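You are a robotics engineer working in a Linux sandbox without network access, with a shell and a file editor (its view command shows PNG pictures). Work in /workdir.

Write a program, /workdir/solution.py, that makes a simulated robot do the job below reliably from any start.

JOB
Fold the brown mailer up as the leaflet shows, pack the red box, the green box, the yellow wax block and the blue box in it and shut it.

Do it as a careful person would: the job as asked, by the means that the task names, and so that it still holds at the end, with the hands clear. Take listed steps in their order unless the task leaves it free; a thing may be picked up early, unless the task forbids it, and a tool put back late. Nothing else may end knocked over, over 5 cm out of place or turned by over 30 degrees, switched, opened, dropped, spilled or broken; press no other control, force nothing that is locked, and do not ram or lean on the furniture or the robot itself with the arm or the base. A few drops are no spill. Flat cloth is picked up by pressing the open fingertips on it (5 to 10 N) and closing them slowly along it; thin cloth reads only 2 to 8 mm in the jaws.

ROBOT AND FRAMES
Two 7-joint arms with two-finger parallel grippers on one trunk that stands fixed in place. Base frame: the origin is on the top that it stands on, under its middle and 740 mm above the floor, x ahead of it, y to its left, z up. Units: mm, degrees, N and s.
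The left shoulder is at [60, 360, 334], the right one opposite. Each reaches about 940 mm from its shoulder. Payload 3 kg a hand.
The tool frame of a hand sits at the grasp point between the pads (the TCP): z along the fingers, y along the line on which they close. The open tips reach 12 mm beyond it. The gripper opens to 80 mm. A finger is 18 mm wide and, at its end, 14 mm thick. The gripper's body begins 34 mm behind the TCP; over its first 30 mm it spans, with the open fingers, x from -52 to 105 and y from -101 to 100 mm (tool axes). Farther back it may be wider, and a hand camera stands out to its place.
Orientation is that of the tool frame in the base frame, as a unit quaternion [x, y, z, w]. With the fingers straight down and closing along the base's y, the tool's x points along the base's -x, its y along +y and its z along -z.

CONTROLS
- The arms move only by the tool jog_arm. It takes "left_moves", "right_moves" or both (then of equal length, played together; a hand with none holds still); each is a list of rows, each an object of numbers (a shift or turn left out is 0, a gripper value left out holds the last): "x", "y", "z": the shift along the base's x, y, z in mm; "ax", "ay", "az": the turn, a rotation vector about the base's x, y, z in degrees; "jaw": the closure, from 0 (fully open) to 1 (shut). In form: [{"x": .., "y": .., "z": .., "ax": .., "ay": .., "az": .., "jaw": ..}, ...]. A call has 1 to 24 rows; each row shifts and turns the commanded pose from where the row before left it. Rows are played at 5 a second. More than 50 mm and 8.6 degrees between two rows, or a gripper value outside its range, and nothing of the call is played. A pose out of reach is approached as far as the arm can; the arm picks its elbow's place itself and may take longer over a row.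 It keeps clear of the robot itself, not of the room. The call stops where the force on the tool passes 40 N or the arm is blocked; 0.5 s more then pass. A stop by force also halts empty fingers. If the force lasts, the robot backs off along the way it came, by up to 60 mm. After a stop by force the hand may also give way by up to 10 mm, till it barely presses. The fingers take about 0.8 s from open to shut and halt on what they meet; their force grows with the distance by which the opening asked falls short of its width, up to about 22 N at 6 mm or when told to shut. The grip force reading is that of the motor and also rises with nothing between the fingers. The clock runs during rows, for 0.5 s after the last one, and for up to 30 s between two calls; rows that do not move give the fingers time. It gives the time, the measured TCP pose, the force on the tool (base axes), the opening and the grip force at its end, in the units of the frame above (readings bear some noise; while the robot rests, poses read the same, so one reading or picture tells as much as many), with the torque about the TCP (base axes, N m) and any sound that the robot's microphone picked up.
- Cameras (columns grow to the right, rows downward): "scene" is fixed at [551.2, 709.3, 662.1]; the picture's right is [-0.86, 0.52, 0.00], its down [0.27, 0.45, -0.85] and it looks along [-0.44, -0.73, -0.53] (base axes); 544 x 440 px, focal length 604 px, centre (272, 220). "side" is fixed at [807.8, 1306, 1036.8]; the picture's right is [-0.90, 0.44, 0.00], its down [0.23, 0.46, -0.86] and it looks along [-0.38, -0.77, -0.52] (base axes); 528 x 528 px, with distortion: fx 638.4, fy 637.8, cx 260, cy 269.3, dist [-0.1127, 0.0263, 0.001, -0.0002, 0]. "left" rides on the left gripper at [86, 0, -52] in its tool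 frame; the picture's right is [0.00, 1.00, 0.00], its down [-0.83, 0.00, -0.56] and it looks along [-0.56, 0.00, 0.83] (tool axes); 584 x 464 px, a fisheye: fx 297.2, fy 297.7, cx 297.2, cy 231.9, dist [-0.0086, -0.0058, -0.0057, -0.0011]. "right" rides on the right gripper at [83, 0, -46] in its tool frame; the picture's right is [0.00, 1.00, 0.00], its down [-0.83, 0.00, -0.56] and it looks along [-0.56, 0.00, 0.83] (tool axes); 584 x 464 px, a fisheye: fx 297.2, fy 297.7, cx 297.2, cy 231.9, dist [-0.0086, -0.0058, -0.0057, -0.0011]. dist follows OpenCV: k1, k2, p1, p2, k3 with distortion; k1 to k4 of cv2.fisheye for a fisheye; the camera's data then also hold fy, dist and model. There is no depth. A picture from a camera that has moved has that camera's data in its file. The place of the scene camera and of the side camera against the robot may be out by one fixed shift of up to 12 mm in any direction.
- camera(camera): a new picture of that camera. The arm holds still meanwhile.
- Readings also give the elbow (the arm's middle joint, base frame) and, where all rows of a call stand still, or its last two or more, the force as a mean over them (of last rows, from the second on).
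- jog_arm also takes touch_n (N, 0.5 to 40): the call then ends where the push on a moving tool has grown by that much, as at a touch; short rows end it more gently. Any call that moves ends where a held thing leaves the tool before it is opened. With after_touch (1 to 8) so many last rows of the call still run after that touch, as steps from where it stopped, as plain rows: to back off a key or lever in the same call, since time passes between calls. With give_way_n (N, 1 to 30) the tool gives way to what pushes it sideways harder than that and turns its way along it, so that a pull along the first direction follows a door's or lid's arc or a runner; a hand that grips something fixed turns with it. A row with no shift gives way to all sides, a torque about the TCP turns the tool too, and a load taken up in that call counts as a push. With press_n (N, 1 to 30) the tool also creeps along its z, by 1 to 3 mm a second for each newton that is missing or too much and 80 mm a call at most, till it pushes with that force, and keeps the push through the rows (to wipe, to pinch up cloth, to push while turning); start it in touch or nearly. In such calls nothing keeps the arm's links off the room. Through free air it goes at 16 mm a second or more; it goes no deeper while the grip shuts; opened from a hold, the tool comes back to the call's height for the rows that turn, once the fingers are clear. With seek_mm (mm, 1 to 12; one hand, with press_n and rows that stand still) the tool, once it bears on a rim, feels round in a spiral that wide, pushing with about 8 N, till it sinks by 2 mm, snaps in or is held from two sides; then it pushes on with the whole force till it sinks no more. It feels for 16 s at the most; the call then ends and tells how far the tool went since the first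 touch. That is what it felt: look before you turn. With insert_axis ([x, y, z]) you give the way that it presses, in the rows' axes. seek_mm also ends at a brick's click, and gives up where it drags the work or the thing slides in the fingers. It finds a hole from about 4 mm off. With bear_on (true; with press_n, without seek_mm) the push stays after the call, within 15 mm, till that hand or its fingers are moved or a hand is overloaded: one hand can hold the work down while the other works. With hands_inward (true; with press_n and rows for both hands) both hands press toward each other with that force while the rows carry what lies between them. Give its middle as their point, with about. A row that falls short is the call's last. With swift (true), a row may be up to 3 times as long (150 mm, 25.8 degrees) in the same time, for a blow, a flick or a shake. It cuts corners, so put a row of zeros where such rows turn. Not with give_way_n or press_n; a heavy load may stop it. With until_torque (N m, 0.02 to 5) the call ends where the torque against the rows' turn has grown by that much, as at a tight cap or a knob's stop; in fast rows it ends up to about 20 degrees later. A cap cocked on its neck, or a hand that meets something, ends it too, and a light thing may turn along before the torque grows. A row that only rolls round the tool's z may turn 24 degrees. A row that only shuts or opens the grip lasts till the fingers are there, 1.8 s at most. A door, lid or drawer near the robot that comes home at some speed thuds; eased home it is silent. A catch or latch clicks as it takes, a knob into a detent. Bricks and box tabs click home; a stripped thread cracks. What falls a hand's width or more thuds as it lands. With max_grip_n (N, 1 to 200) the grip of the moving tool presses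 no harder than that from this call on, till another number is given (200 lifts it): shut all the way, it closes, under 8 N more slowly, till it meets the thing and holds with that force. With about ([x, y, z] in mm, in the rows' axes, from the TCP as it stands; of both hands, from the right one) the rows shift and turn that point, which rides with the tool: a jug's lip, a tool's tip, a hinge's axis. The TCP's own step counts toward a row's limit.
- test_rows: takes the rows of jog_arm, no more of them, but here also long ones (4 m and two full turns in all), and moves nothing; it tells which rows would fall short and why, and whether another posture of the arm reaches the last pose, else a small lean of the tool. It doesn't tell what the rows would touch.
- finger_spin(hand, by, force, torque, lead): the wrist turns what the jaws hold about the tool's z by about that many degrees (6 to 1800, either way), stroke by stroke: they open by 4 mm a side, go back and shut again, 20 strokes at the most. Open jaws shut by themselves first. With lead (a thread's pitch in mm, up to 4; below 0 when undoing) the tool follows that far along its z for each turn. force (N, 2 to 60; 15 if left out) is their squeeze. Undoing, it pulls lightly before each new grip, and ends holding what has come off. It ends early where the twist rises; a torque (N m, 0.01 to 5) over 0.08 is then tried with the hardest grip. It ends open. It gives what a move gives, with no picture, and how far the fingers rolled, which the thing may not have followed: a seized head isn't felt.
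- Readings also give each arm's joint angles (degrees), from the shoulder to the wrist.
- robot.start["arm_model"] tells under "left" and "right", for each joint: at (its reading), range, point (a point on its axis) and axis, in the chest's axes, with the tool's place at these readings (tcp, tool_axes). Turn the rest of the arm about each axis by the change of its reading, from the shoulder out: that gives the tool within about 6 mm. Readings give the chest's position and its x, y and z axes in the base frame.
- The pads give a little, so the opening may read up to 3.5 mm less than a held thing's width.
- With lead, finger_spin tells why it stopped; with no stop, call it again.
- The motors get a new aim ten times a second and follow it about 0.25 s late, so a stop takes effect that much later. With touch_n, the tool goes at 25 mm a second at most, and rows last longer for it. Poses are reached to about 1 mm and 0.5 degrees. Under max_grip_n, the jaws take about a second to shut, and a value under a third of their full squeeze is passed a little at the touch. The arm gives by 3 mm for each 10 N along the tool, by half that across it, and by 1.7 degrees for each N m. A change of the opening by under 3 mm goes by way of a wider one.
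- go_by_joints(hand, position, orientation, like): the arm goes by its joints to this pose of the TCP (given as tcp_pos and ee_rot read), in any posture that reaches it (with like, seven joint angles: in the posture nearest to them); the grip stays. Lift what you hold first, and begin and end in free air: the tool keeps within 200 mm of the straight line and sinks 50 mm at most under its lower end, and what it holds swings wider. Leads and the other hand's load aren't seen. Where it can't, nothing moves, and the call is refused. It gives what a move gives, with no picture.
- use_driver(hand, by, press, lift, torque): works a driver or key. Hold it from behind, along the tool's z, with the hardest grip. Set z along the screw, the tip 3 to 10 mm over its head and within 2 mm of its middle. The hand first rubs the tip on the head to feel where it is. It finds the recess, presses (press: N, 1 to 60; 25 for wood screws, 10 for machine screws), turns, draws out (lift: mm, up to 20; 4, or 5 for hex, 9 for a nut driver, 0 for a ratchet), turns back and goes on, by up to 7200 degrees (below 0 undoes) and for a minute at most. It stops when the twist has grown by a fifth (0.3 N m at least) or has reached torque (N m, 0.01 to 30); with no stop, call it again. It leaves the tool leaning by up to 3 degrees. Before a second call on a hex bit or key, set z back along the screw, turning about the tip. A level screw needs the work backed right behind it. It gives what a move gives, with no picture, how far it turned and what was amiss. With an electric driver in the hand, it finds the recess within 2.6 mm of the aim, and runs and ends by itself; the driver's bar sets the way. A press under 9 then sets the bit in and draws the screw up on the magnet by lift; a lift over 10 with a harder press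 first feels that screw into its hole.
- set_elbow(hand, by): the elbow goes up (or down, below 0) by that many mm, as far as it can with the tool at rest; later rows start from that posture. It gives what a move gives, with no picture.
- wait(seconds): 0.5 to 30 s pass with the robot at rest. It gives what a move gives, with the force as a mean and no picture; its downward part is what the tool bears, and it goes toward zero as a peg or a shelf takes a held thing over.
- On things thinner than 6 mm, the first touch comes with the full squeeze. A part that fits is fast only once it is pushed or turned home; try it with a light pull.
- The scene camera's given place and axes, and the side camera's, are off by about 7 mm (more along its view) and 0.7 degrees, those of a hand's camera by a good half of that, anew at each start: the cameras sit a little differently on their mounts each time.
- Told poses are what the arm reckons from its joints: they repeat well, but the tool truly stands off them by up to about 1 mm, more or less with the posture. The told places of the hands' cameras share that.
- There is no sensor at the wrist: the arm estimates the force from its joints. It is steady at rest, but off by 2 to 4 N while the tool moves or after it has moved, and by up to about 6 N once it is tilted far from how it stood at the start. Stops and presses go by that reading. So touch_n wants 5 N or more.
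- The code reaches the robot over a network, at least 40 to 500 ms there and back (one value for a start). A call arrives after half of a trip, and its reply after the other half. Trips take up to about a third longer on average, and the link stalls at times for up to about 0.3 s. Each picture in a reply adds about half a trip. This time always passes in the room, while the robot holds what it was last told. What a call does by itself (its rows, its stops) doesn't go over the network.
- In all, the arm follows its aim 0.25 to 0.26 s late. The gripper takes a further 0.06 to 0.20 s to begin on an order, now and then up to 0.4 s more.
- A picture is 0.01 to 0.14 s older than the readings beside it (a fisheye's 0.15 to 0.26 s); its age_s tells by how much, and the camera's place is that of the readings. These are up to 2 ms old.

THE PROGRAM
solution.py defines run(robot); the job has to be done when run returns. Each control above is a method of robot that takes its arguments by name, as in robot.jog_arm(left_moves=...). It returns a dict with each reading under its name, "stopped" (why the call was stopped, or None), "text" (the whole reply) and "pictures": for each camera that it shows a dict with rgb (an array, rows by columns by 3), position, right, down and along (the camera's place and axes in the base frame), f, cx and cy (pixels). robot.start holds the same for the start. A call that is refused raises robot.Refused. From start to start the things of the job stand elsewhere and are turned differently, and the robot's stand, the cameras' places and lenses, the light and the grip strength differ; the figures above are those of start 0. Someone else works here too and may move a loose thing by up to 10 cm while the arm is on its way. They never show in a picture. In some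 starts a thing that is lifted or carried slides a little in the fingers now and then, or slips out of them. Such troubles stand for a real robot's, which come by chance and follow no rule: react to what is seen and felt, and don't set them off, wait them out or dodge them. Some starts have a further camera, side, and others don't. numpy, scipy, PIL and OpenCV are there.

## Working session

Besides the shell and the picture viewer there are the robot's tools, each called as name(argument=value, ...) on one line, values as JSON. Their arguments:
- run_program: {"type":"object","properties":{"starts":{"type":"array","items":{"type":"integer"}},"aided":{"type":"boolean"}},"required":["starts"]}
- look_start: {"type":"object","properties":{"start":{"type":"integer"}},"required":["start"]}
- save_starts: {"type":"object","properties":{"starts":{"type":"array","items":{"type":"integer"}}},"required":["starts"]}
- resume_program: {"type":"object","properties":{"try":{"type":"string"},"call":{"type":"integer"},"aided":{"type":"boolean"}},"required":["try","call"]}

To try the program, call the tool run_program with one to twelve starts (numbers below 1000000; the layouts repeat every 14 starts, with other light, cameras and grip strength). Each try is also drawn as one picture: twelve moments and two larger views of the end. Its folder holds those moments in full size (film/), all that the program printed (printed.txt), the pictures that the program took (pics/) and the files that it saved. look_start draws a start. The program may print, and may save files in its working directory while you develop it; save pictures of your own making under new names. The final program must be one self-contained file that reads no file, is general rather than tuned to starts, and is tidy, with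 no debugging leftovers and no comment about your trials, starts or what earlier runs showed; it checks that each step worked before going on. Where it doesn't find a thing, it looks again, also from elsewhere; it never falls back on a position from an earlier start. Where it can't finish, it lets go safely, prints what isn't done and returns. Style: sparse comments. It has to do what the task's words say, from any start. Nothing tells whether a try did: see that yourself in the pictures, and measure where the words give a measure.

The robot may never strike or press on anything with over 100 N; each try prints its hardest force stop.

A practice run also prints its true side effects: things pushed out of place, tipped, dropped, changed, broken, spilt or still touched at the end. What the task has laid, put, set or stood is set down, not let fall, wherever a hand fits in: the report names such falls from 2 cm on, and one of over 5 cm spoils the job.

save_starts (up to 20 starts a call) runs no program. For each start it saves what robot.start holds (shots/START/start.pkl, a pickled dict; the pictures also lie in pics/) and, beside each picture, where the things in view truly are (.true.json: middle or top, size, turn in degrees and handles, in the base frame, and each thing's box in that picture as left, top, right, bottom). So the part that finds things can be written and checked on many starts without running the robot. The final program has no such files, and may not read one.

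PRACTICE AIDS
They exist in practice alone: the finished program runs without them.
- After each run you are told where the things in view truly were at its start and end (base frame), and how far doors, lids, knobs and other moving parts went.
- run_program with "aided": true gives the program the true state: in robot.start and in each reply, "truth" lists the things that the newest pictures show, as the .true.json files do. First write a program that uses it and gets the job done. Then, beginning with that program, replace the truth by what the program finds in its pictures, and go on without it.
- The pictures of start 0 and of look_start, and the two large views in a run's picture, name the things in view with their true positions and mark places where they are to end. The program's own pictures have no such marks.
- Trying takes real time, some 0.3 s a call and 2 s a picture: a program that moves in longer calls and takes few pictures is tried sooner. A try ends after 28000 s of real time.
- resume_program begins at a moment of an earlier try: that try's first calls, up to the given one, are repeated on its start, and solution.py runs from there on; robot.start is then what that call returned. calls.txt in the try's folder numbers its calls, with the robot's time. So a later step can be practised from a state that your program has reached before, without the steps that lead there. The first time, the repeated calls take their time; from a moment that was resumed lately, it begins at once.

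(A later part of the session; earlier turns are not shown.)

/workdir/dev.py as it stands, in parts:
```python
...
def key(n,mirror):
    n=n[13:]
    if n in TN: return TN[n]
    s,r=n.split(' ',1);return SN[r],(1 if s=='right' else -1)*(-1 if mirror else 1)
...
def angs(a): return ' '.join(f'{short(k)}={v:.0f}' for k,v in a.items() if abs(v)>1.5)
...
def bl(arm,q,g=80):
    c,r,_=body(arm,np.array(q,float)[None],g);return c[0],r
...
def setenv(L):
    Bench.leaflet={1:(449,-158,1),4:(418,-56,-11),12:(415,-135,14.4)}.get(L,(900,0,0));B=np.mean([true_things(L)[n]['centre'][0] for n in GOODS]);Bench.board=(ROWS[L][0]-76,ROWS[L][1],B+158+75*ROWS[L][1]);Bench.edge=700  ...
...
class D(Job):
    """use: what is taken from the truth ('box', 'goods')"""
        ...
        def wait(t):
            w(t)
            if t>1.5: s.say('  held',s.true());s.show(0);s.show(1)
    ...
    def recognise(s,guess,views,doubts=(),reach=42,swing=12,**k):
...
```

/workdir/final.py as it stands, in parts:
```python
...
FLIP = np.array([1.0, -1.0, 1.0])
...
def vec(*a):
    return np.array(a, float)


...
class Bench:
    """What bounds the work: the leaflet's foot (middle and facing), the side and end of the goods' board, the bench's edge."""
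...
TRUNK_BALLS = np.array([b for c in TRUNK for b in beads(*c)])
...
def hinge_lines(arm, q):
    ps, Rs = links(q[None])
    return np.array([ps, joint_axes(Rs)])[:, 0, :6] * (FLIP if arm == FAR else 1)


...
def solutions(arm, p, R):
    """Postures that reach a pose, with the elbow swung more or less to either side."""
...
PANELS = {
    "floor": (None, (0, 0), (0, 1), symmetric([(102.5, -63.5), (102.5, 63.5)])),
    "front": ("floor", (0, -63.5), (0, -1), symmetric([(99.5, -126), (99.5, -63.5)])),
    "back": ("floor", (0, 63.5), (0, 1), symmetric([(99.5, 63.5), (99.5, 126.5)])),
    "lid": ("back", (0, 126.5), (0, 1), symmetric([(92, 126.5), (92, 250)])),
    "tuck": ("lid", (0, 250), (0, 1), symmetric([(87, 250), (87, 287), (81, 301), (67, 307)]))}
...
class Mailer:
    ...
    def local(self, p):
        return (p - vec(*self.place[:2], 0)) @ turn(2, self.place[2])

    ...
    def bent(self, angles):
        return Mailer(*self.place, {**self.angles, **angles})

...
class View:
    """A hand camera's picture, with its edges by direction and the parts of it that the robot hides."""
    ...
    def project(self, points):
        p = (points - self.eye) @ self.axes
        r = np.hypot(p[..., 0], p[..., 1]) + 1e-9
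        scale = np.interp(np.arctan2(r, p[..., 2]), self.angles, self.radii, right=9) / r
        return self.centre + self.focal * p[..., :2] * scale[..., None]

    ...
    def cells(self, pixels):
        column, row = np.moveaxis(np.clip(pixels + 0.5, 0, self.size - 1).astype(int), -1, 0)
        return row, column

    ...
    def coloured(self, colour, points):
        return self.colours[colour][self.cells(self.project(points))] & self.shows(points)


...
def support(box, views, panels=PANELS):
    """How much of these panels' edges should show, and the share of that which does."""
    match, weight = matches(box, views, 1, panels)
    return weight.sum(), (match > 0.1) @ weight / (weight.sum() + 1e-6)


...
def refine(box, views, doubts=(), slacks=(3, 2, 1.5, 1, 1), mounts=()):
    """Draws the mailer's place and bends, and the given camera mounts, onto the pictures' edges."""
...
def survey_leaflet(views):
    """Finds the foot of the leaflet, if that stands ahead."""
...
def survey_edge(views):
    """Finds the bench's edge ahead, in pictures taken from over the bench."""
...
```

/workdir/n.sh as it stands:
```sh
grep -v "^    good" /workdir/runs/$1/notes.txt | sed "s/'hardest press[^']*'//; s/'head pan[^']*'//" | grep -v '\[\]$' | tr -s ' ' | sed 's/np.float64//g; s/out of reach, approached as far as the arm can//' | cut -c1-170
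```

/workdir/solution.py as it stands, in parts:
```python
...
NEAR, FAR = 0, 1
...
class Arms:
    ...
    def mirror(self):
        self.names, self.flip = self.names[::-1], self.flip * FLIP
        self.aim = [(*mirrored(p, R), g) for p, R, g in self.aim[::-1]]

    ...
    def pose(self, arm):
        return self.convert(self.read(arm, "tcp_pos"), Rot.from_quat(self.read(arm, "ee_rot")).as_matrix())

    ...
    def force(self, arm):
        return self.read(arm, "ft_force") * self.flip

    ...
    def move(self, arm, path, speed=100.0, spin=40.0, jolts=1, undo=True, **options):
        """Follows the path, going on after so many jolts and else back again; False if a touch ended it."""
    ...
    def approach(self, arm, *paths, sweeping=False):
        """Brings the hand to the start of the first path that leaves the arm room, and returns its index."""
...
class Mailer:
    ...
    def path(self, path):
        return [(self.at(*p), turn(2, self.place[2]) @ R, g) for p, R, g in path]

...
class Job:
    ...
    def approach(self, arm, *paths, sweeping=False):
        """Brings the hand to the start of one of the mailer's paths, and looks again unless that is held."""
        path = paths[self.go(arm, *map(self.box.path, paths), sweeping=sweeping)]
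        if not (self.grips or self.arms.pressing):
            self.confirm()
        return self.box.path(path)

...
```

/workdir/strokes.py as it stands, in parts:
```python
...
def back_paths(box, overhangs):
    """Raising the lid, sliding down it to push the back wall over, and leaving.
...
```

View /workdir/runs/087_start211/film.png

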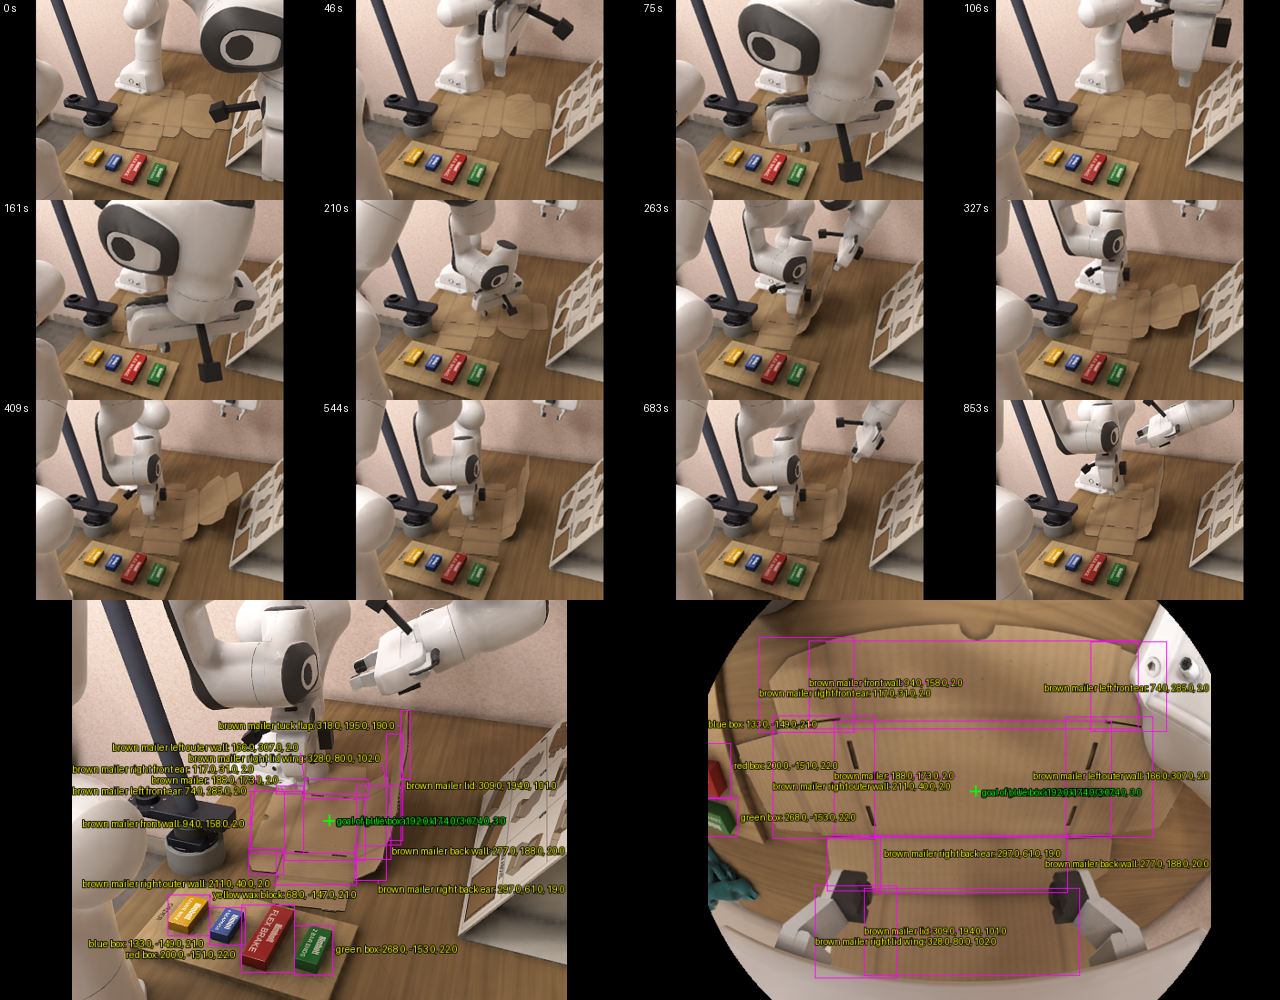

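View /workdir/runs/087_start208/film.png

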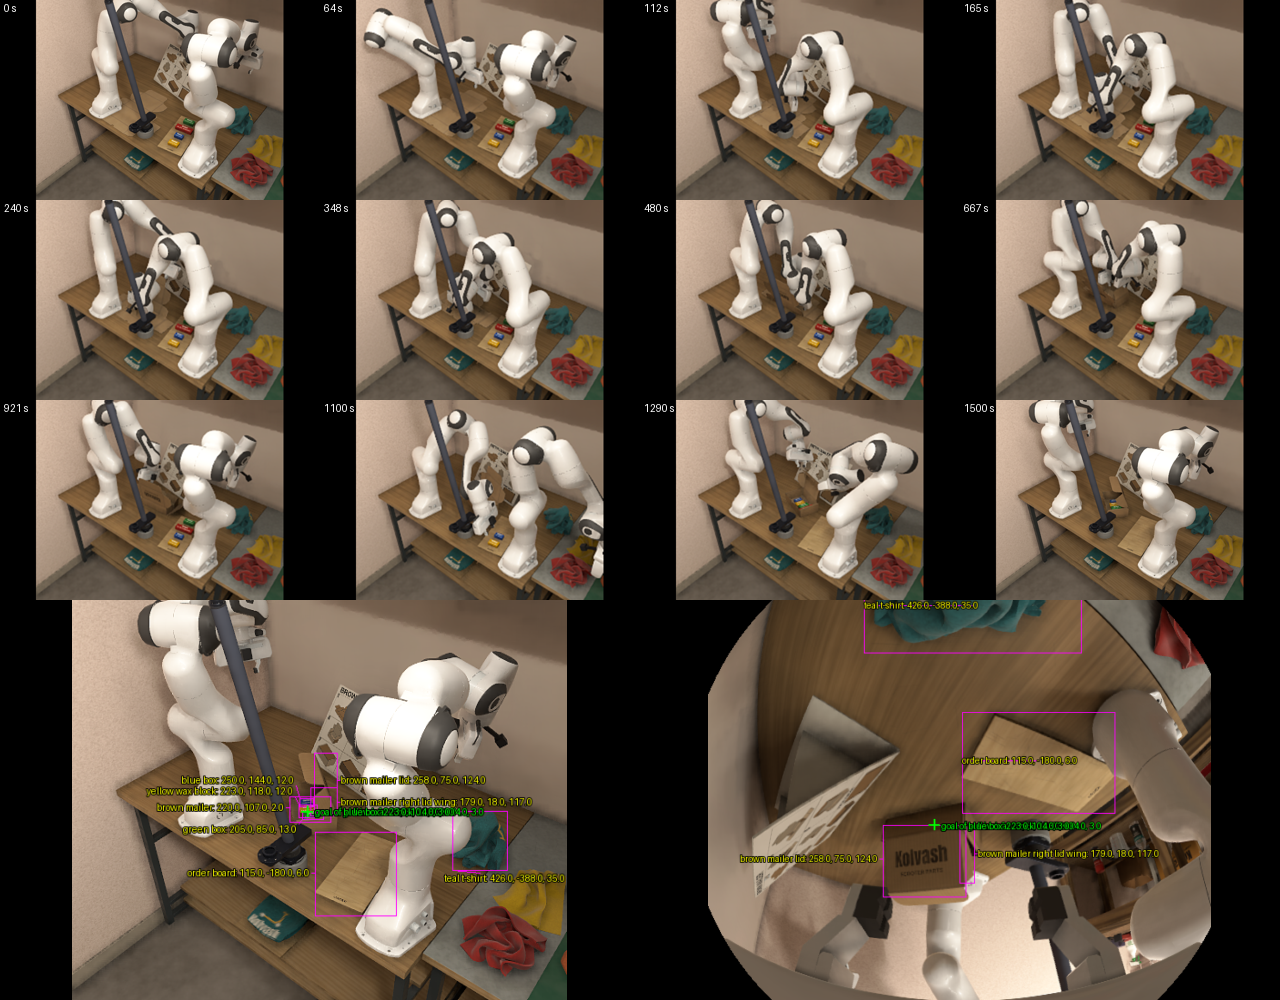

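```bash
cd /workdir && cat > pp.py <<'E'
import cv2,numpy as np,glob,sys,json
r=sys.argv[1];ims=[]
for n in sys.argv[3:]:
    f=glob.glob(f'runs/{r}/pics/{int(n):03d}_*.png')[0];im=cv2.resize(cv2.imread(f),None,fx=.62,fy=.62,interpolation=cv2.INTER_AREA)
    cv2.putText(im,f.split('/')[-1][:5],(5,280),0,.7,(255,255,255),2);ims.append(im)
while len(ims)%4: ims.append(ims[0]*0)
cv2.imwrite(f'v/{sys.argv[2]}.png',np.vstack([np.hstack(ims[i:i+4]) for i in range(0,len(ims),4)]))
E
python3 pp.py 087_start208 a 647 648 653 654 660 661 668 669 676 677 684 685 697 698 710 711; ls runs/087_start211/pics | grep png | sed -n '41,200p' | sed 's/.png//;s/ight//;s/eft//' | tr '\n' ' '; python3 pp.py 087_start211 b 16 17 62 63; sed -n '/def start_lid/,/def back_wall/p' job.py
```

```text
181_l 182_r 188_l 189_r 196_l 197_r 201_l 202_r 229_l 230_r 237_l 238_r 244_l 245_r 251_l 252_r 255_l 256_r 282_l 283_r 290_l 291_r 297_l 298_r 304_l 305_r 308_l 309_r 334_l 335_r 341_l 342_r 348_l 349_r 355_l 356_r 359_l 360_r     def start_lid(self):
        """Lifts a lid that lies on the bench, so that it keeps a slope."""
        hold = pressing(-6, 37, hand(-90, 4, 90))
        lift = edge_lift(flap_path(BACK, 90, 243.5, LID_LIFT, 48), 90)
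        self.bring((85, -155, -90), Station(self.box, [[(FAR, hold), (NEAR, lift)]], [{}, {"back": 20}, {"back": 50}]), near=12)
        self.hold(hold, 18)
        self.approach(NEAR, lift)
        for _ in range(3):
            self.crease(NEAR, lift, 10)
            self.look({"back": 17, "lid": 5})
            if self.box.chord() >= 7:
                return self.lift(FAR)
        raise Failed("the lid didn't come up")

    def raise_lid(self):
        """Bends a sloping lid further, so that the mailer can go nearer to the leaflet."""
        hold = pressing(-8, -8, hand(-90, 2, -90))
        up, leave = lid_catch(self.box.chord()) + pokes([(88, 213, 60)]), pokes([(72, 215, 52), (66, 275, 40)])
        self.bring((125, -150, -90), Station(self.box, [[(FAR, hold), (NEAR, up + leave)]], [{}, {"back": 45}, {"back": 70}]), near=12)
        self.hold(hold, 18)
        self.arms.move(NEAR, self.approach(NEAR, up + leave, sweeping=True)[:len(up)], speed=60, jolts=3)
        self.arms.wait(10)
        self.arms.move(NEAR, self.box.path(leave))
        self.lift(FAR)
        self.look({"back": 33, "lid": 8})
        if self.box.chord() < 30:
            raise Failed("the lid didn't stay up")

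    def straighten_lid(self):
        """Bends a lid that has leant on the holder's wrist straight again, over the holder's hand."""
        path = self.box.path(rolled(pokes(STRAIGHTEN)))
        self.lift(FAR, 12)
        self.descend(FAR, self.box.path(pressing(-8, 31, hand(-90, 18, -90)))[1], 5)
        self.arms.press(FAR, 15)
        self.arms.move(NEAR, path, speed=70)
        self.arms.wait(2)
        self.arms.move(NEAR, path[::-1])

    def back_wall(self):
```

View /workdir/v/a.png

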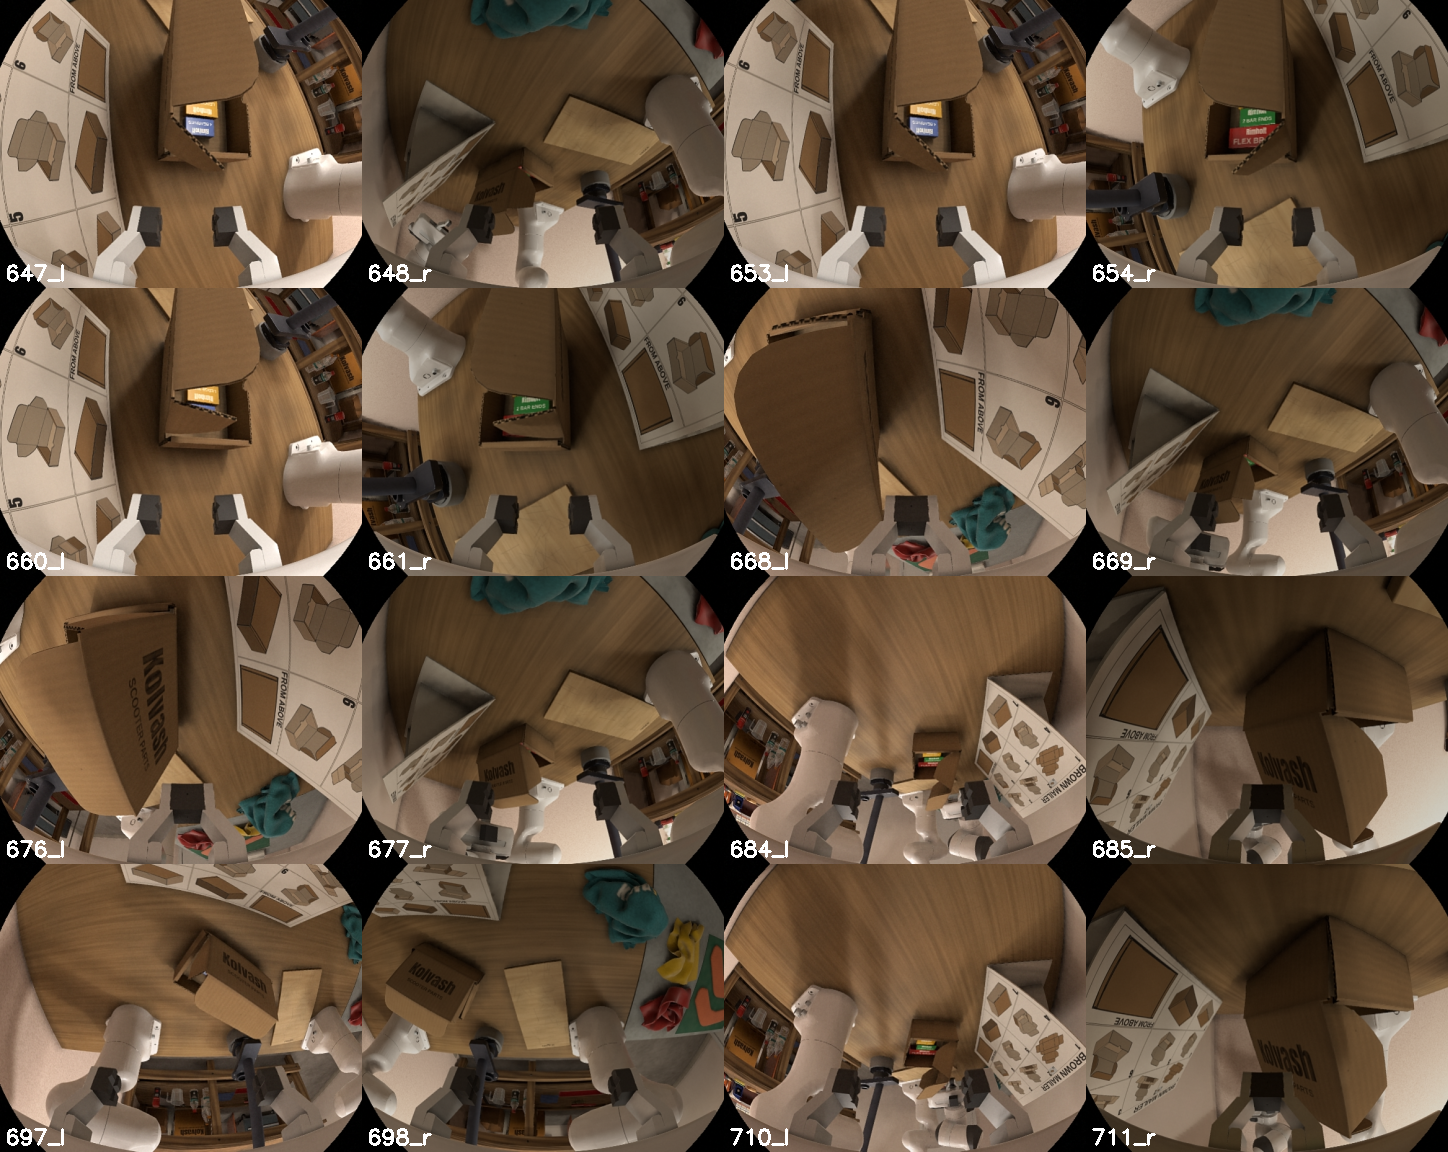

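View /workdir/v/b.png

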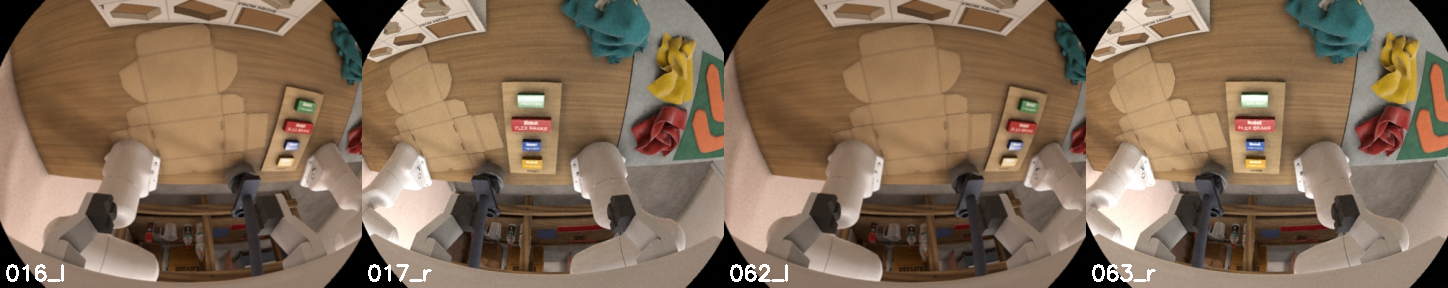

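```bash
cd /workdir && cat > off.py <<'E'
from dev import *
import json,glob
def load(run,n,flip=FLIP):
    f=glob.glob(f'/workdir/runs/{run}/pics/{n:03d}_*.json')[0];d=json.load(open(f));name=f[:-5].split('_')[-1]
    arm=int((name=='left')!=(flip[1]<0))
    ax=np.array([d['right'],d['down'],d['along']]).T;C=np.array([[0,1,0],[-.8263,0,-.5632],[-.5632,0,.8263]]).T
    R=Rot.from_matrix(ax@C.T).as_matrix();p=np.array(d['position'])-R@(vec(86,0,-52) if name=='left' else vec(83,0,-46))
    p,R=p*flip,R*np.outer(flip,flip)
    d.update({k:np.array(d[k])*flip for k in('position','right','down','along')});d['rgb']=cv2.imread(f[:-4]+'png')[...,::-1].copy()
    q=solutions(arm,p,R);q=q[0] if len(q) else None
    d['joints']=hinge_lines(arm,q) if q is not None else np.zeros((2,6,3))
    return d,arm,q,(p,R)
def vw(run,ns,gaps=(60,60),mounts=None,flip=FLIP):
    L=[load(run,n,flip) for n in ns];b=[bl(a,q,gaps[a]) for _,a,q,_ in L if q is not None]+[(TRUNK_BALLS[:,:3],TRUNK_BALLS[:,3])]
    b=tuple(np.concatenate(x) for x in zip(*b))
    return [View(d,mounts[a] if mounts else np.zeros(12),b) for d,a,_,_ in L]
E
cat > t.py <<'E'
from off import *
r='087_start211'
for ns in ((16,17),(62,63)):
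    V=vw(r,ns,(80,80));Bench.leaflet=(900,0,0);print(survey_leaflet(V),Bench.leaflet)
points = np.moveaxis(np.mgrid[250:520:2, -450:300:2, 0:1][..., 0], 0, -1)
V=vw(r,(16,17),(80,80))
cv2.imwrite('v/a.png',cv2.resize(np.vstack([np.hstack([np.repeat(v.coloured('white',points)[...,None],3,2).astype(np.uint8)*255,v.rgb[v.cells(v.project(points))][...,::-1]]) for v in V]),None,fx=1.6,fy=1.6))
M=list(np.zeros((2,12)))
V=vw(r,(62,63),(80,80),M)+[vw(r,(n,),(80,80),M)[0] for n in (69,73,77,84,88,91)]
b=refine(refine(Mailer(134,-179,-99),V[:2]),V,(),(12,10,8,6,5,4,3,3,2,2,1.5,1,1),M);print(b.place,M,support(b,V))
try: survey_edge(V[2:]);print(Bench.edge)
except Failed as e: print(e)
for n,bends in ((96,{}),(104,{}),(110,{}),(133,{'back':17,'lid':5}),(141,{}),(149,{}),(154,{}),(161,{}),(166,{}),(181,{'back':33,'lid':8}),(188,{}),(196,{}),(201,{}),(237,{}),(255,{})):
    ns=[int(f.split('/')[-1][:3]) for f in sorted(glob.glob(f'runs/{r}/pics/*.png'))];ns=ns[ns.index(n):][:2]
    V=vw(r,ns,(60,80),M);c=recognise(b.bent(bends),V,['back','lid'],84,24)
    if c: b=c
    print(n,c and (c.place,angs(c.angles),round(support(c,V)[1],2)),b.local(load(r,ns[1])[3][0]),flush=True)
pickle.dump(M,open('M211.pkl','wb'))
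E
cat > t2.py <<'E'
from off import *
r='087_start208'
V=vw(r,(16,17),(80,80)) if glob.glob(f'runs/{r}/pics/016*') else None
ns=[int(f.split('/')[-1][:3]) for f in sorted(glob.glob(f'runs/{r}/pics/*.png'))];print(ns[:16])
ns=[n for n in ns if n];V=vw(r,ns[2:4],(80,80));print(survey_leaflet(V),Bench.leaflet)
a={k:90 for k in PANELS if k!='floor'};a.update({'front':86,'back':86,'lid':30,'tuck':60});a.update({(p,s):v for s in(1,-1) for p,v in (('rim',80),('inner',100),('wing',85))})
for ns in ((676,677),(684,685),(697,698),(710,711),(724,725)):
    V=vw(r,ns,(60,60));c=recognise(Mailer(232,-60,-75,a),V,['lid'],84,45);print(ns,c and (c.place,angs({k:c.angles[k] for k in('back','lid','tuck')}),round(support(c,V)[1],2)),flush=True)
    pickle.dump(c,open(f'b{ns[0]}.pkl','wb'))
E
export OMP_NUM_THREADS=1; python3 t2.py > t2.txt 2>&1 & python3 t.py; wait; cat t2.txt
```

```text
False (900, 0, 0)
True (np.float64(448.0), np.float64(-141.0), np.float64(0.6330767714311314))
[ 135.  -179.3  -98.8] [array([ 0. ,  2.9,  7. , -0.1, -0. ,  0.5, -0. ,  0. , -0. ,  0. , -0. ,  0.1]), array([ 2.6,  0.4, -0.4, -0.3,  0.1, -0.2,  0. ,  0. , -0. , -0. ,  0. , -0. ])] (np.float64(1830.7042233538614), np.float64(0.8832022410689652))
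neither the leaflet nor the bench's edge is seen ahead
96 (array([ 135.6, -179.2,  -98.8]), '', np.float64(0.83)) [ -2.8 117.7 109.6]
104 (array([ 121.4, -174.6,  -98.2]), '', np.float64(0.82)) [ -7.6 110.7 120.2]
110 (array([ 120.7, -174.6,  -98.3]), '', np.float64(0.84)) [ -6.1  34.7 110.9]
133 (array([ 120.1, -176.1,  -98. ]), 'back=14 lid=9', np.float64(0.78)) [-4.5 33.3 22.1]
141 (array([ 118.8, -176.6,  -98.1]), 'back=14 lid=9', np.float64(0.76)) [-24.5  38.9 110. ]
149 (array([ 160.4, -176.2, -100.2]), 'back=17 lid=9', np.float64(0.79)) [-31.8  53.2 120.4]
154 (array([ 160.1, -176.1, -100.3]), 'back=16 lid=9', np.float64(0.77)) [  0.6  37.9 110.9]
161 (array([ 165.8, -174.1, -100.3]), 'back=17 lid=9', np.float64(0.77)) [ -2.7  38.4 120.6]
166 (array([ 166.1, -173.9, -100.3]), 'back=16 lid=9', np.float64(0.79)) [ -7.6 -11.8 109.8]
181 (array([ 166.3, -174.5, -100.2]), 'back=32 lid=9 tuck=4', np.float64(0.77)) [ -8.7 -11.5 134.8]
188 (array([ 165.8, -174.7, -100.3]), 'back=32 lid=9 tuck=4', np.float64(0.79)) [ -0.1  38.5 110.8]
196 (array([ 203. , -175.8, -100.4]), 'back=32 lid=10 tuck=3', np.float64(0.8)) [ -8.   50.7 120.2]
201 (array([ 202.9, -175.8, -100.5]), 'back=32 lid=10 tuck=3', np.float64(0.79)) [ -7.5 -53.8 110.7]
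237 (array([ 173.6, -170.4, -100. ]), 'back=39 lid=48 tuck=-3 wing-=-2', np.float64(0.84)) [-501.5  113.7  295.1]
255 (array([ 200.1, -174.3, -100.5]), 'back=36 lid=47 tuck=-5 wing-=-2', np.float64(0.77)) [ -7.8 -54.1 110.2]
Traceback (most recent call last):
  File "/workdir/t2.py", line 3, in <module>
    V=vw(r,(16,17),(80,80)) if glob.glob(f'runs/{r}/pics/016*') else None
      ~~^^^^^^^^^^^^^^^^^^^
  File "/workdir/off.py", line 14, in vw
    L=[load(run,n,flip) for n in ns];b=[bl(a,q,gaps[a]) for _,a,q,_ in L if q is not None]+[(TRUNK_BALLS[:,:3],TRUNK_BALLS[:,3])]
       ~~~~^^^^^^^^^^^^
  File "/workdir/off.py", line 4, in load
    f=glob.glob(f'/workdir/runs/{run}/pics/{n:03d}_*.json')[0];d=json.load(open(f));name=f[:-5].split('_')[-1]
      ~~~~~~~~~~~~~~~~~~~~~~~~~~~~~~~~~~~~~~~~~~~~~~~~~~~~~^^^
IndexError: list index out of range
```

View /workdir/v/a.png

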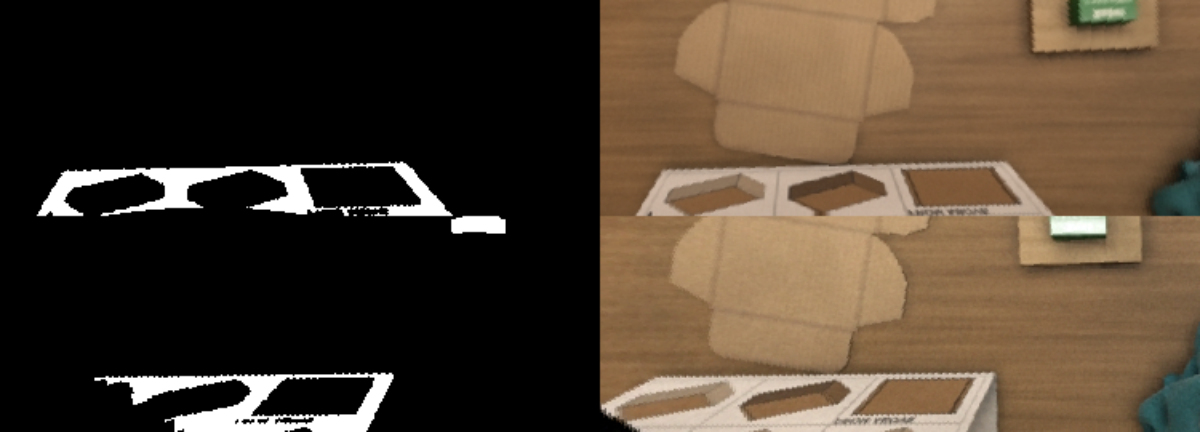

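```bash
cd /workdir && export OMP_NUM_THREADS=1; sed -i '3d' t2.py; python3 t2.py > t2.txt 2>&1 & cd /workdir; awk '$2>395 && $2<560' runs/087_start211/calls.txt | tr '\n' ';'; echo; ls runs | grep -E "start(1|15|29|43)$" | tr '\n' ' '; ./n.sh 079_start43 | sed -n '/raising the back/,/raising the front/p' | cut -c1-190 | tail -32; wait; cat t2.txt
```

```text
162 396.0 s jog_arm;163 397.3 s wait;164 397.7 s camera;165 398.5 s camera;166 402.1 s go_by_joints;167 403.4 s go_by_joints;168 404.7 s wait;169 405.1 s camera;170 405.8 s camera;171 409.0 s jog_arm;172 410.7 s jog_arm;173 413.0 s jog_arm;174 418.4 s go_by_joints;175 419.8 s jog_arm;176 425.5 s jog_arm;177 431.3 s wait;178 437.0 s jog_arm;179 443.2 s jog_arm;180 447.4 s jog_arm;181 453.0 s jog_arm;182 459.4 s jog_arm;183 463.2 s jog_arm;184 464.7 s jog_arm;185 466.4 s jog_arm;186 467.4 s jog_arm;187 469.1 s jog_arm;188 474.1 s go_by_joints;189 475.5 s jog_arm;190 480.6 s go_by_joints;191 483.2 s go_by_joints;192 484.5 s wait;193 485.0 s camera;194 485.8 s camera;195 488.3 s go_by_joints;196 490.2 s go_by_joints;197 491.7 s jog_arm;198 493.6 s go_by_joints;199 495.1 s jog_arm;200 496.5 s wait;201 496.9 s camera;202 497.7 s camera;203 516.1 s go_by_joints;204 518.8 s go_by_joints;205 520.2 s jog_arm;206 521.7 s wait;207 522.1 s camera;208 522.9 s camera;209 525.9 s jog_arm;210 527.7 s jog_arm;211 531.2 s jog_arm;212 532.8 s jog_arm;213 534.2 s wait;214 534.6 s camera;215 535.4 s camera;216 538.0 s go_by_joints;217 539.4 s wait;218 539.7 s camera;219 540.5 s camera;220 543.5 s jog_arm;221 545.2 s jog_arm;222 547.5 s jog_arm;223 552.8 s go_by_joints;224 554.2 s jog_arm;225 557.7 s jog_arm;
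061_start15 062_start1 075_start15 076_start29 078_start43 079_start43 #82 t186 start_lid/back_wall [ 122. -177. -99.] 
#94 t230 held [ 120. -178. -99.] back=47 lid=22 tuck=4
 N [ -0.9 177.7 216. ] err [ 0.1 0.9 -0.5] F [ 1.5 -0.3 0. ] q [ 30 -24 -4 160 13 65 27] gap 48.0
 F [-5. 36.9 15.2] err [-1.3 -0.9 0. ] F [-5.3 2.8 17.3] q [ 78 34 1 124 7 23 65] gap 80.0
#99 t234 start_lid/back_wall [ 120. -178. -99.] back=16 lid=6 tuck=1
#107 t249 approach/drag/bring [ 120. -177. -99.] 
 ! 110 jog_arm ['stopped in row 17 (right hand): force at 40 N']
#116 t265 drag/bring/raise_lid/back_wall [ 162. -175. -101.] back=18
#121 t272 approach/drag/bring [ 162. -175. -101.] 
#129 t284 drag/bring/raise_lid/back_wall [ 168. -174. -101.] 
#134 t292 approach/hold/raise_lid [ 168. -174. -101.] 
#143 t327 held [ 167. -175. -101.] back=75 lid=20
 N [-24.4 85.9 210.3] err [-0. -0.6 -0.8] F [-0.2 0.4 0. ] q [ 17 -3 7 148 29 90 19] gap 40.0
 F [-7. -7.7 14.9] err [-0.2 -1. 0. ] F [-0.1 4.5 17.1] q [ 78 33 1 128 -6 19 74] gap 80.0
#149 t333 raise_lid/back_wall [ 167. -175. -101.] back=34 lid=9
#157 t351 approach/drag/bring [ 167. -175. -101.] 
#165 t366 drag/bring/back_wall [ 205. -180. -101.] 
#170 t372 approach/drag/bring [ 205. -180. -101.] 
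#178 t384 drag/bring/back_wall [ 209. -177. -101.] 
#184 t392 approach/hold/back_wall [ 209. -177. -101.] 
#193 t422 held [ 209. -178. -101.] tilt1 back=89 lid=17
 N [-25.1 37.5 206.3] err [-0. 0.1 0. ] F [0.3 1.2 0.7] q [ 12 0 12 147 31 92 18] gap 40.0
 F [ -6.8 -49.9 15.7] err [ 0.1 -0.8 0. ] F [-1.1 3.8 16.9] q [ 79 32 0 129 -21 17 88] gap 80.0
#198 t455 held [ 208. -179. -101.] back=135 lid=-32
 N [-25.3 42.2 44.7] err [ 3.4 -0.3 2.2] F [ 6.4 -2.8 4.6] q [ 21 13 13 157 34 44 -167] gap 40.0
 F [ -6. -50.8 15.7] err [-0.9 -1.4 0. ] F [-2.6 1.7 17.9] q [ 79 32 0 129 -21 17 88] gap 80.0
#206 t471 held [ 208. -179. -101.] back=84 lid=2 tuck=-1
 N [-24.9 96.3 200.8] err [ 0.4 -0.2 0.2] F [-0.3 0.4 1.5] q [ 15 -3 8 145 25 82 -161] gap 40.0
 F [-7.9 31.1 16.8] err [ 0. -0.2 0. ] F [-0.5 5.6 14.8] q [ 87 36 -15 125 -32 14 95] gap 80.0
#215 t484 back_wall [ 208. -179. -101.] back=77
 saw [-1.4 0.5 0.5] 0.67
== raising the front wall 215
[0, 0, 0, 0, 11, 12, 15, 16, 22, 26, 30, 38, 41, 45, 50, 51]
True (np.float64(411.0), np.float64(-125.0), np.float64(14.834992194258735))
(676, 677) (array([261.7, -86.3, -67.2]), 'back=88 lid=25 tuck=53', np.float64(0.73))
(684, 685) (array([258.2, -88.3, -66.9]), 'back=84 lid=24 tuck=60', np.float64(0.61))
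(697, 698) (array([241.4, -92.3, -57.8]), 'back=94 lid=12 tuck=59', np.float64(0.73))
(710, 711) (array([239.6, -95. , -57.6]), 'back=84 lid=24 tuck=60', np.float64(0.59))
(724, 725) (array([ 222.5, -102.8,  -49.8]), 'back=93 lid=13 tuck=59', np.float64(0.74))
```

```bash
cd /workdir && cat > s_b.py <<'E'
import sys;sys.path.insert(0,'/workdir')
from dev import *
import strokes
ims=[]
def setup(robot):
    j=D(robot,use=());A=j.arms;A.mirror();setenv(1);Bench.leaflet=(448.,-141.,.63);j.mounts=pickle.load(open('/workdir/M211.pkl','rb'))
    j.box=Mailer(202.9,-175.8,-100.5,dict(back=32,lid=10,tuck=3));A.pressing={1:18};A.aim=[(*A.pose(0),60),(*A.pose(1),80)];j.doubts=['back','lid'];j.cam='scene'
    return j,A
def tell(j,tag):
    A=j.arms;r=A.robot.camera(camera='scene');ims.append(r['pictures']['scene']['rgb'][20:330,150:500,::-1])
    T=A.robot.things;t=T['brown mailer'];a={key(n,True):x['now'] for n,x in T.items() if 'now' in x and 'mailer' in n}
    print(len(ims),tag,t['centre'][:2],t['yaw'],t['tilt'],[round(a.get(k,-99)) for k in('back','lid','tuck')],'tcp',j.box.local(A.pose(0)[0]),'F',A.force(0),A.force(1))
def film():
    while len(ims)%4: ims.append(ims[0]*0)
    cv2.imwrite('/workdir/v/a.png',np.vstack([np.hstack(ims[i:i+4]) for i in range(0,len(ims),4)]))
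def run(robot):
    j,A=setup(robot)
    up,push,leave=back_paths(j.box,False)
    try:
        A.move(NEAR, j.approach(NEAR, up + push + leave, sweeping=True)[:len(up)], speed=70, jolts=3)
        A.robot.wait(seconds=5);tell(j,'up')
        P=j.box.path(push)
        for k,p in enumerate(P):
            A.move(NEAR,[p],speed=45,jolts=0,undo=False);tell(j,k)
    except Failed as e: print(e);tell(j,'stop')
    film()
E
cp s_b.py solution.py
```

```text
(no output)
```

resume_program(try="087_start211", call=173, aided=true)

```text
start 211: the program ran to its end; ended at 459 s after 25 calls; force stops 1, the hardest at 40 N; side effects: mailer is still touched; mailer lid is still touched; picture: runs/088_start211/film.png
truly, at the start (base frame, mm): brown mailer middle [134.0, 179.0, 2.0], turned -81.0 degrees; red box middle [200.0, -151.0, 22.0], turned -92.0 degrees; brown mailer inside top [138.0, 179.0, 3.0], turned -81.0 degrees; green box middle [268.0, -153.0, 22.0], turned -92.0 degrees; yellow wax block middle [68.0, -147.0, 21.0], turned -92.0 degrees; blue box middle [133.0, -149.0, 21.0], turned -92.0 degrees; mailer leaflet middle [548.0, 160.0, 133.0], turned -91.0 degrees; teal t-shirt middle [476.0, -338.0, 35.0], its own corners (two of the hem, then the upper outer ends) [[481.0, -257.0, 2.0], [499.0, -333.0, 1.0], [378.0, -354.0, 1.0], [549.0, -277.0, 3.0]], the middle of its top edge [424.0, -430.0, 2.0], 17% lying open; brown mailer tuck flap middle [411.0, 222.0, 2.0], turned to -0.0 degrees (shut 90.0, open 0.0); brown mailer lid middle [322.0, 208.0, 2.0], turned to 0.0 degrees (shut 90.0, open 0.0); brown mailer left lid wing middle [305.0, 322.0, 2.0], turned to 0.0 degrees (shut 90.0, open 0.0); brown mailer right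 lid wing middle [341.0, 94.0, 2.0], turned to 0.0 degrees (shut 90.0, open 0.0); yellow cloth middle [388.0, -562.0, 13.0], its own corners [[438.0, -614.0, 5.0], [482.0, -509.0, 1.0], [312.0, -470.0, 1.0], [296.0, -666.0, 1.0]], 40% lying open
truly, at the end (base frame, mm): brown mailer middle [198.0, 176.0, 2.0], turned -80.0 degrees; red box middle [200.0, -151.0, 22.0], turned -92.0 degrees; brown mailer inside top [202.0, 177.0, 3.0], turned -80.0 degrees; green box middle [268.0, -153.0, 22.0], turned -92.0 degrees; yellow wax block middle [68.0, -147.0, 21.0], turned -92.0 degrees; blue box middle [133.0, -149.0, 21.0], turned -92.0 degrees; brown mailer lid middle [273.0, 190.0, 57.0], turned to 126.7 degrees (shut 90.0, open 0.0); brown mailer front wall middle [105.0, 160.0, 2.0], turned to 1.1 degrees (shut 90.0, open 0.0); brown mailer back wall middle [292.0, 193.0, 10.0], turned to 15.3 degrees (shut 90.0, open 0.0); brown mailer right lid wing middle [292.0, 76.0, 57.0], turned to 0.0 degrees (shut 90.0, open 0.0); brown mailer tuck flap middle [203.0, 177.0, 113.0], turned to -0.9 degrees (shut 90.0, open 0.0); brown mailer right back ear middle [313.0, 66.0, 10.0], turned to 0.1 degrees (shut 90.0, open 0.0); brown mailer right front ear middle [128.0, 33.0, 2.0], turned to 0.0 degrees (shut 90.0, open 0.0); brown mailer right outer wall middle [222.0, 43.0, 2.0], turned to 0.1 degrees (shut 90.0, open 0.0); brown mailer left lid wing middle [252.0, 303.0, 57.0], turned to 0.0 degrees (shut 90.0, open 0.0); brown mailer left front ear middle [83.0, 286.0, 2.0], turned to 0.0 degrees (shut 90.0, open 0.0)
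truly, parts that move: brown mailer tuck flap turns from 90 (shut) to 0 (open) degrees: -0 at the start, -2.3 to 4.8 on the way, -0.9 at the end; brown mailer lid turns from 90 (shut) to 0 (open) degrees: 0 at the start, 0 to 127.9 on the way, 126.7 at the end; brown mailer left lid wing turns from 90 (shut) to 0 (open) degrees: 0 at the start, 0 to 0.1 on the way, 0 at the end; brown mailer right lid wing turns from 90 (shut) to 0 (open) degrees: 0 at the start, 0 to 0 on the way, 0 at the end; brown mailer right inner wall turns from 90 (shut) to 0 (open) degrees: 0 at the start, 0 to 0 on the way, 0 at the end; brown mailer right wall top turns from 90 (shut) to 0 (open) degrees: 0 at the start, 0 to 0 on the way, -0 at the end; brown mailer right back ear turns from 90 (shut) to 0 (open) degrees: 0 at the start, 0 to 0.1 on the way, 0.1 at the end; brown mailer back wall turns from 90 (shut) to 0 (open) degrees: -0 at the start, -0 to 86.3 on the way, 15.3 at the end
1 up [203.0, 176.0] -80.0 1 [86, 21, 1] tcp [-25.5  38.2 206.4] F [-0.2 -1.1  2.5] [-2.5  5.4 16.9]
2 0 [203.0, 176.0] -80.0 0 [72, 17, 1] tcp [-25.4 101.8 223.7] F [-0.5  0.4  0.8] [-2.7  5.  18.1]
3 1 [203.0, 176.0] -80.0 0 [73, 17, 1] tcp [-25.3 102.  223. ] F [-1.   0.1  1.1] [-2.6  3.2 16.9]
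4 2 [203.0, 176.0] -80.0 0 [72, 17, 1] tcp [-25.5 102.2 223.1] F [-1.8 -0.9  1.7] [-2.2  3.3 16.9]
5 3 [203.0, 176.0] -80.0 0 [72, 17, 1] tcp [-25.7 102.3 223.1] F [-1.6 -0.7  1.5] [-2.1  2.9 16.9]
6 4 [203.0, 176.0] -80.0 0 [14, 92, 1] tcp [-25.5 106.9 142.6] F [-1.  -0.4  6.6] [-2.7  1.6 18.6]
7 5 [203.0, 176.0] -80.0 0 [32, 71, 1] tcp [-25.1 123.3  97.3] F [-1.  -0.6  1.1] [-2.8  1.3 18.7]
8 6 [203.0, 176.0] -80.0 0 [4, 107, 1] tcp [-25.4 121.5  65.4] F [-1.5 -0.7  5.1] [-2.6  1.  18.1]
9 7 [203.0, 176.0] -80.0 0 [4, 125, 1] tcp [-25.4 112.8  51. ] F [1.5 0.7 6.7] [-2.8  1.4 18.3]
10 8 [203.0, 176.0] -80.0 0 [21, 128, -2] tcp [-25.5  95.2  58.5] F [ 4.4 -1.1  2.6] [-4.5  2.4 19.2]
the left arm stopped in row 3 (right hand): the force on the tool passed its limit at 40 N (the readings are from after the stop); the commanded pose is now the measured one
11 stop [198.0, 176.0] -80.0 0 [15, 127, -1] tcp [-25.6  90.3  61. ] F [-0.7 -0.8  3.4] [-1.1 -0.1  1.4]
```

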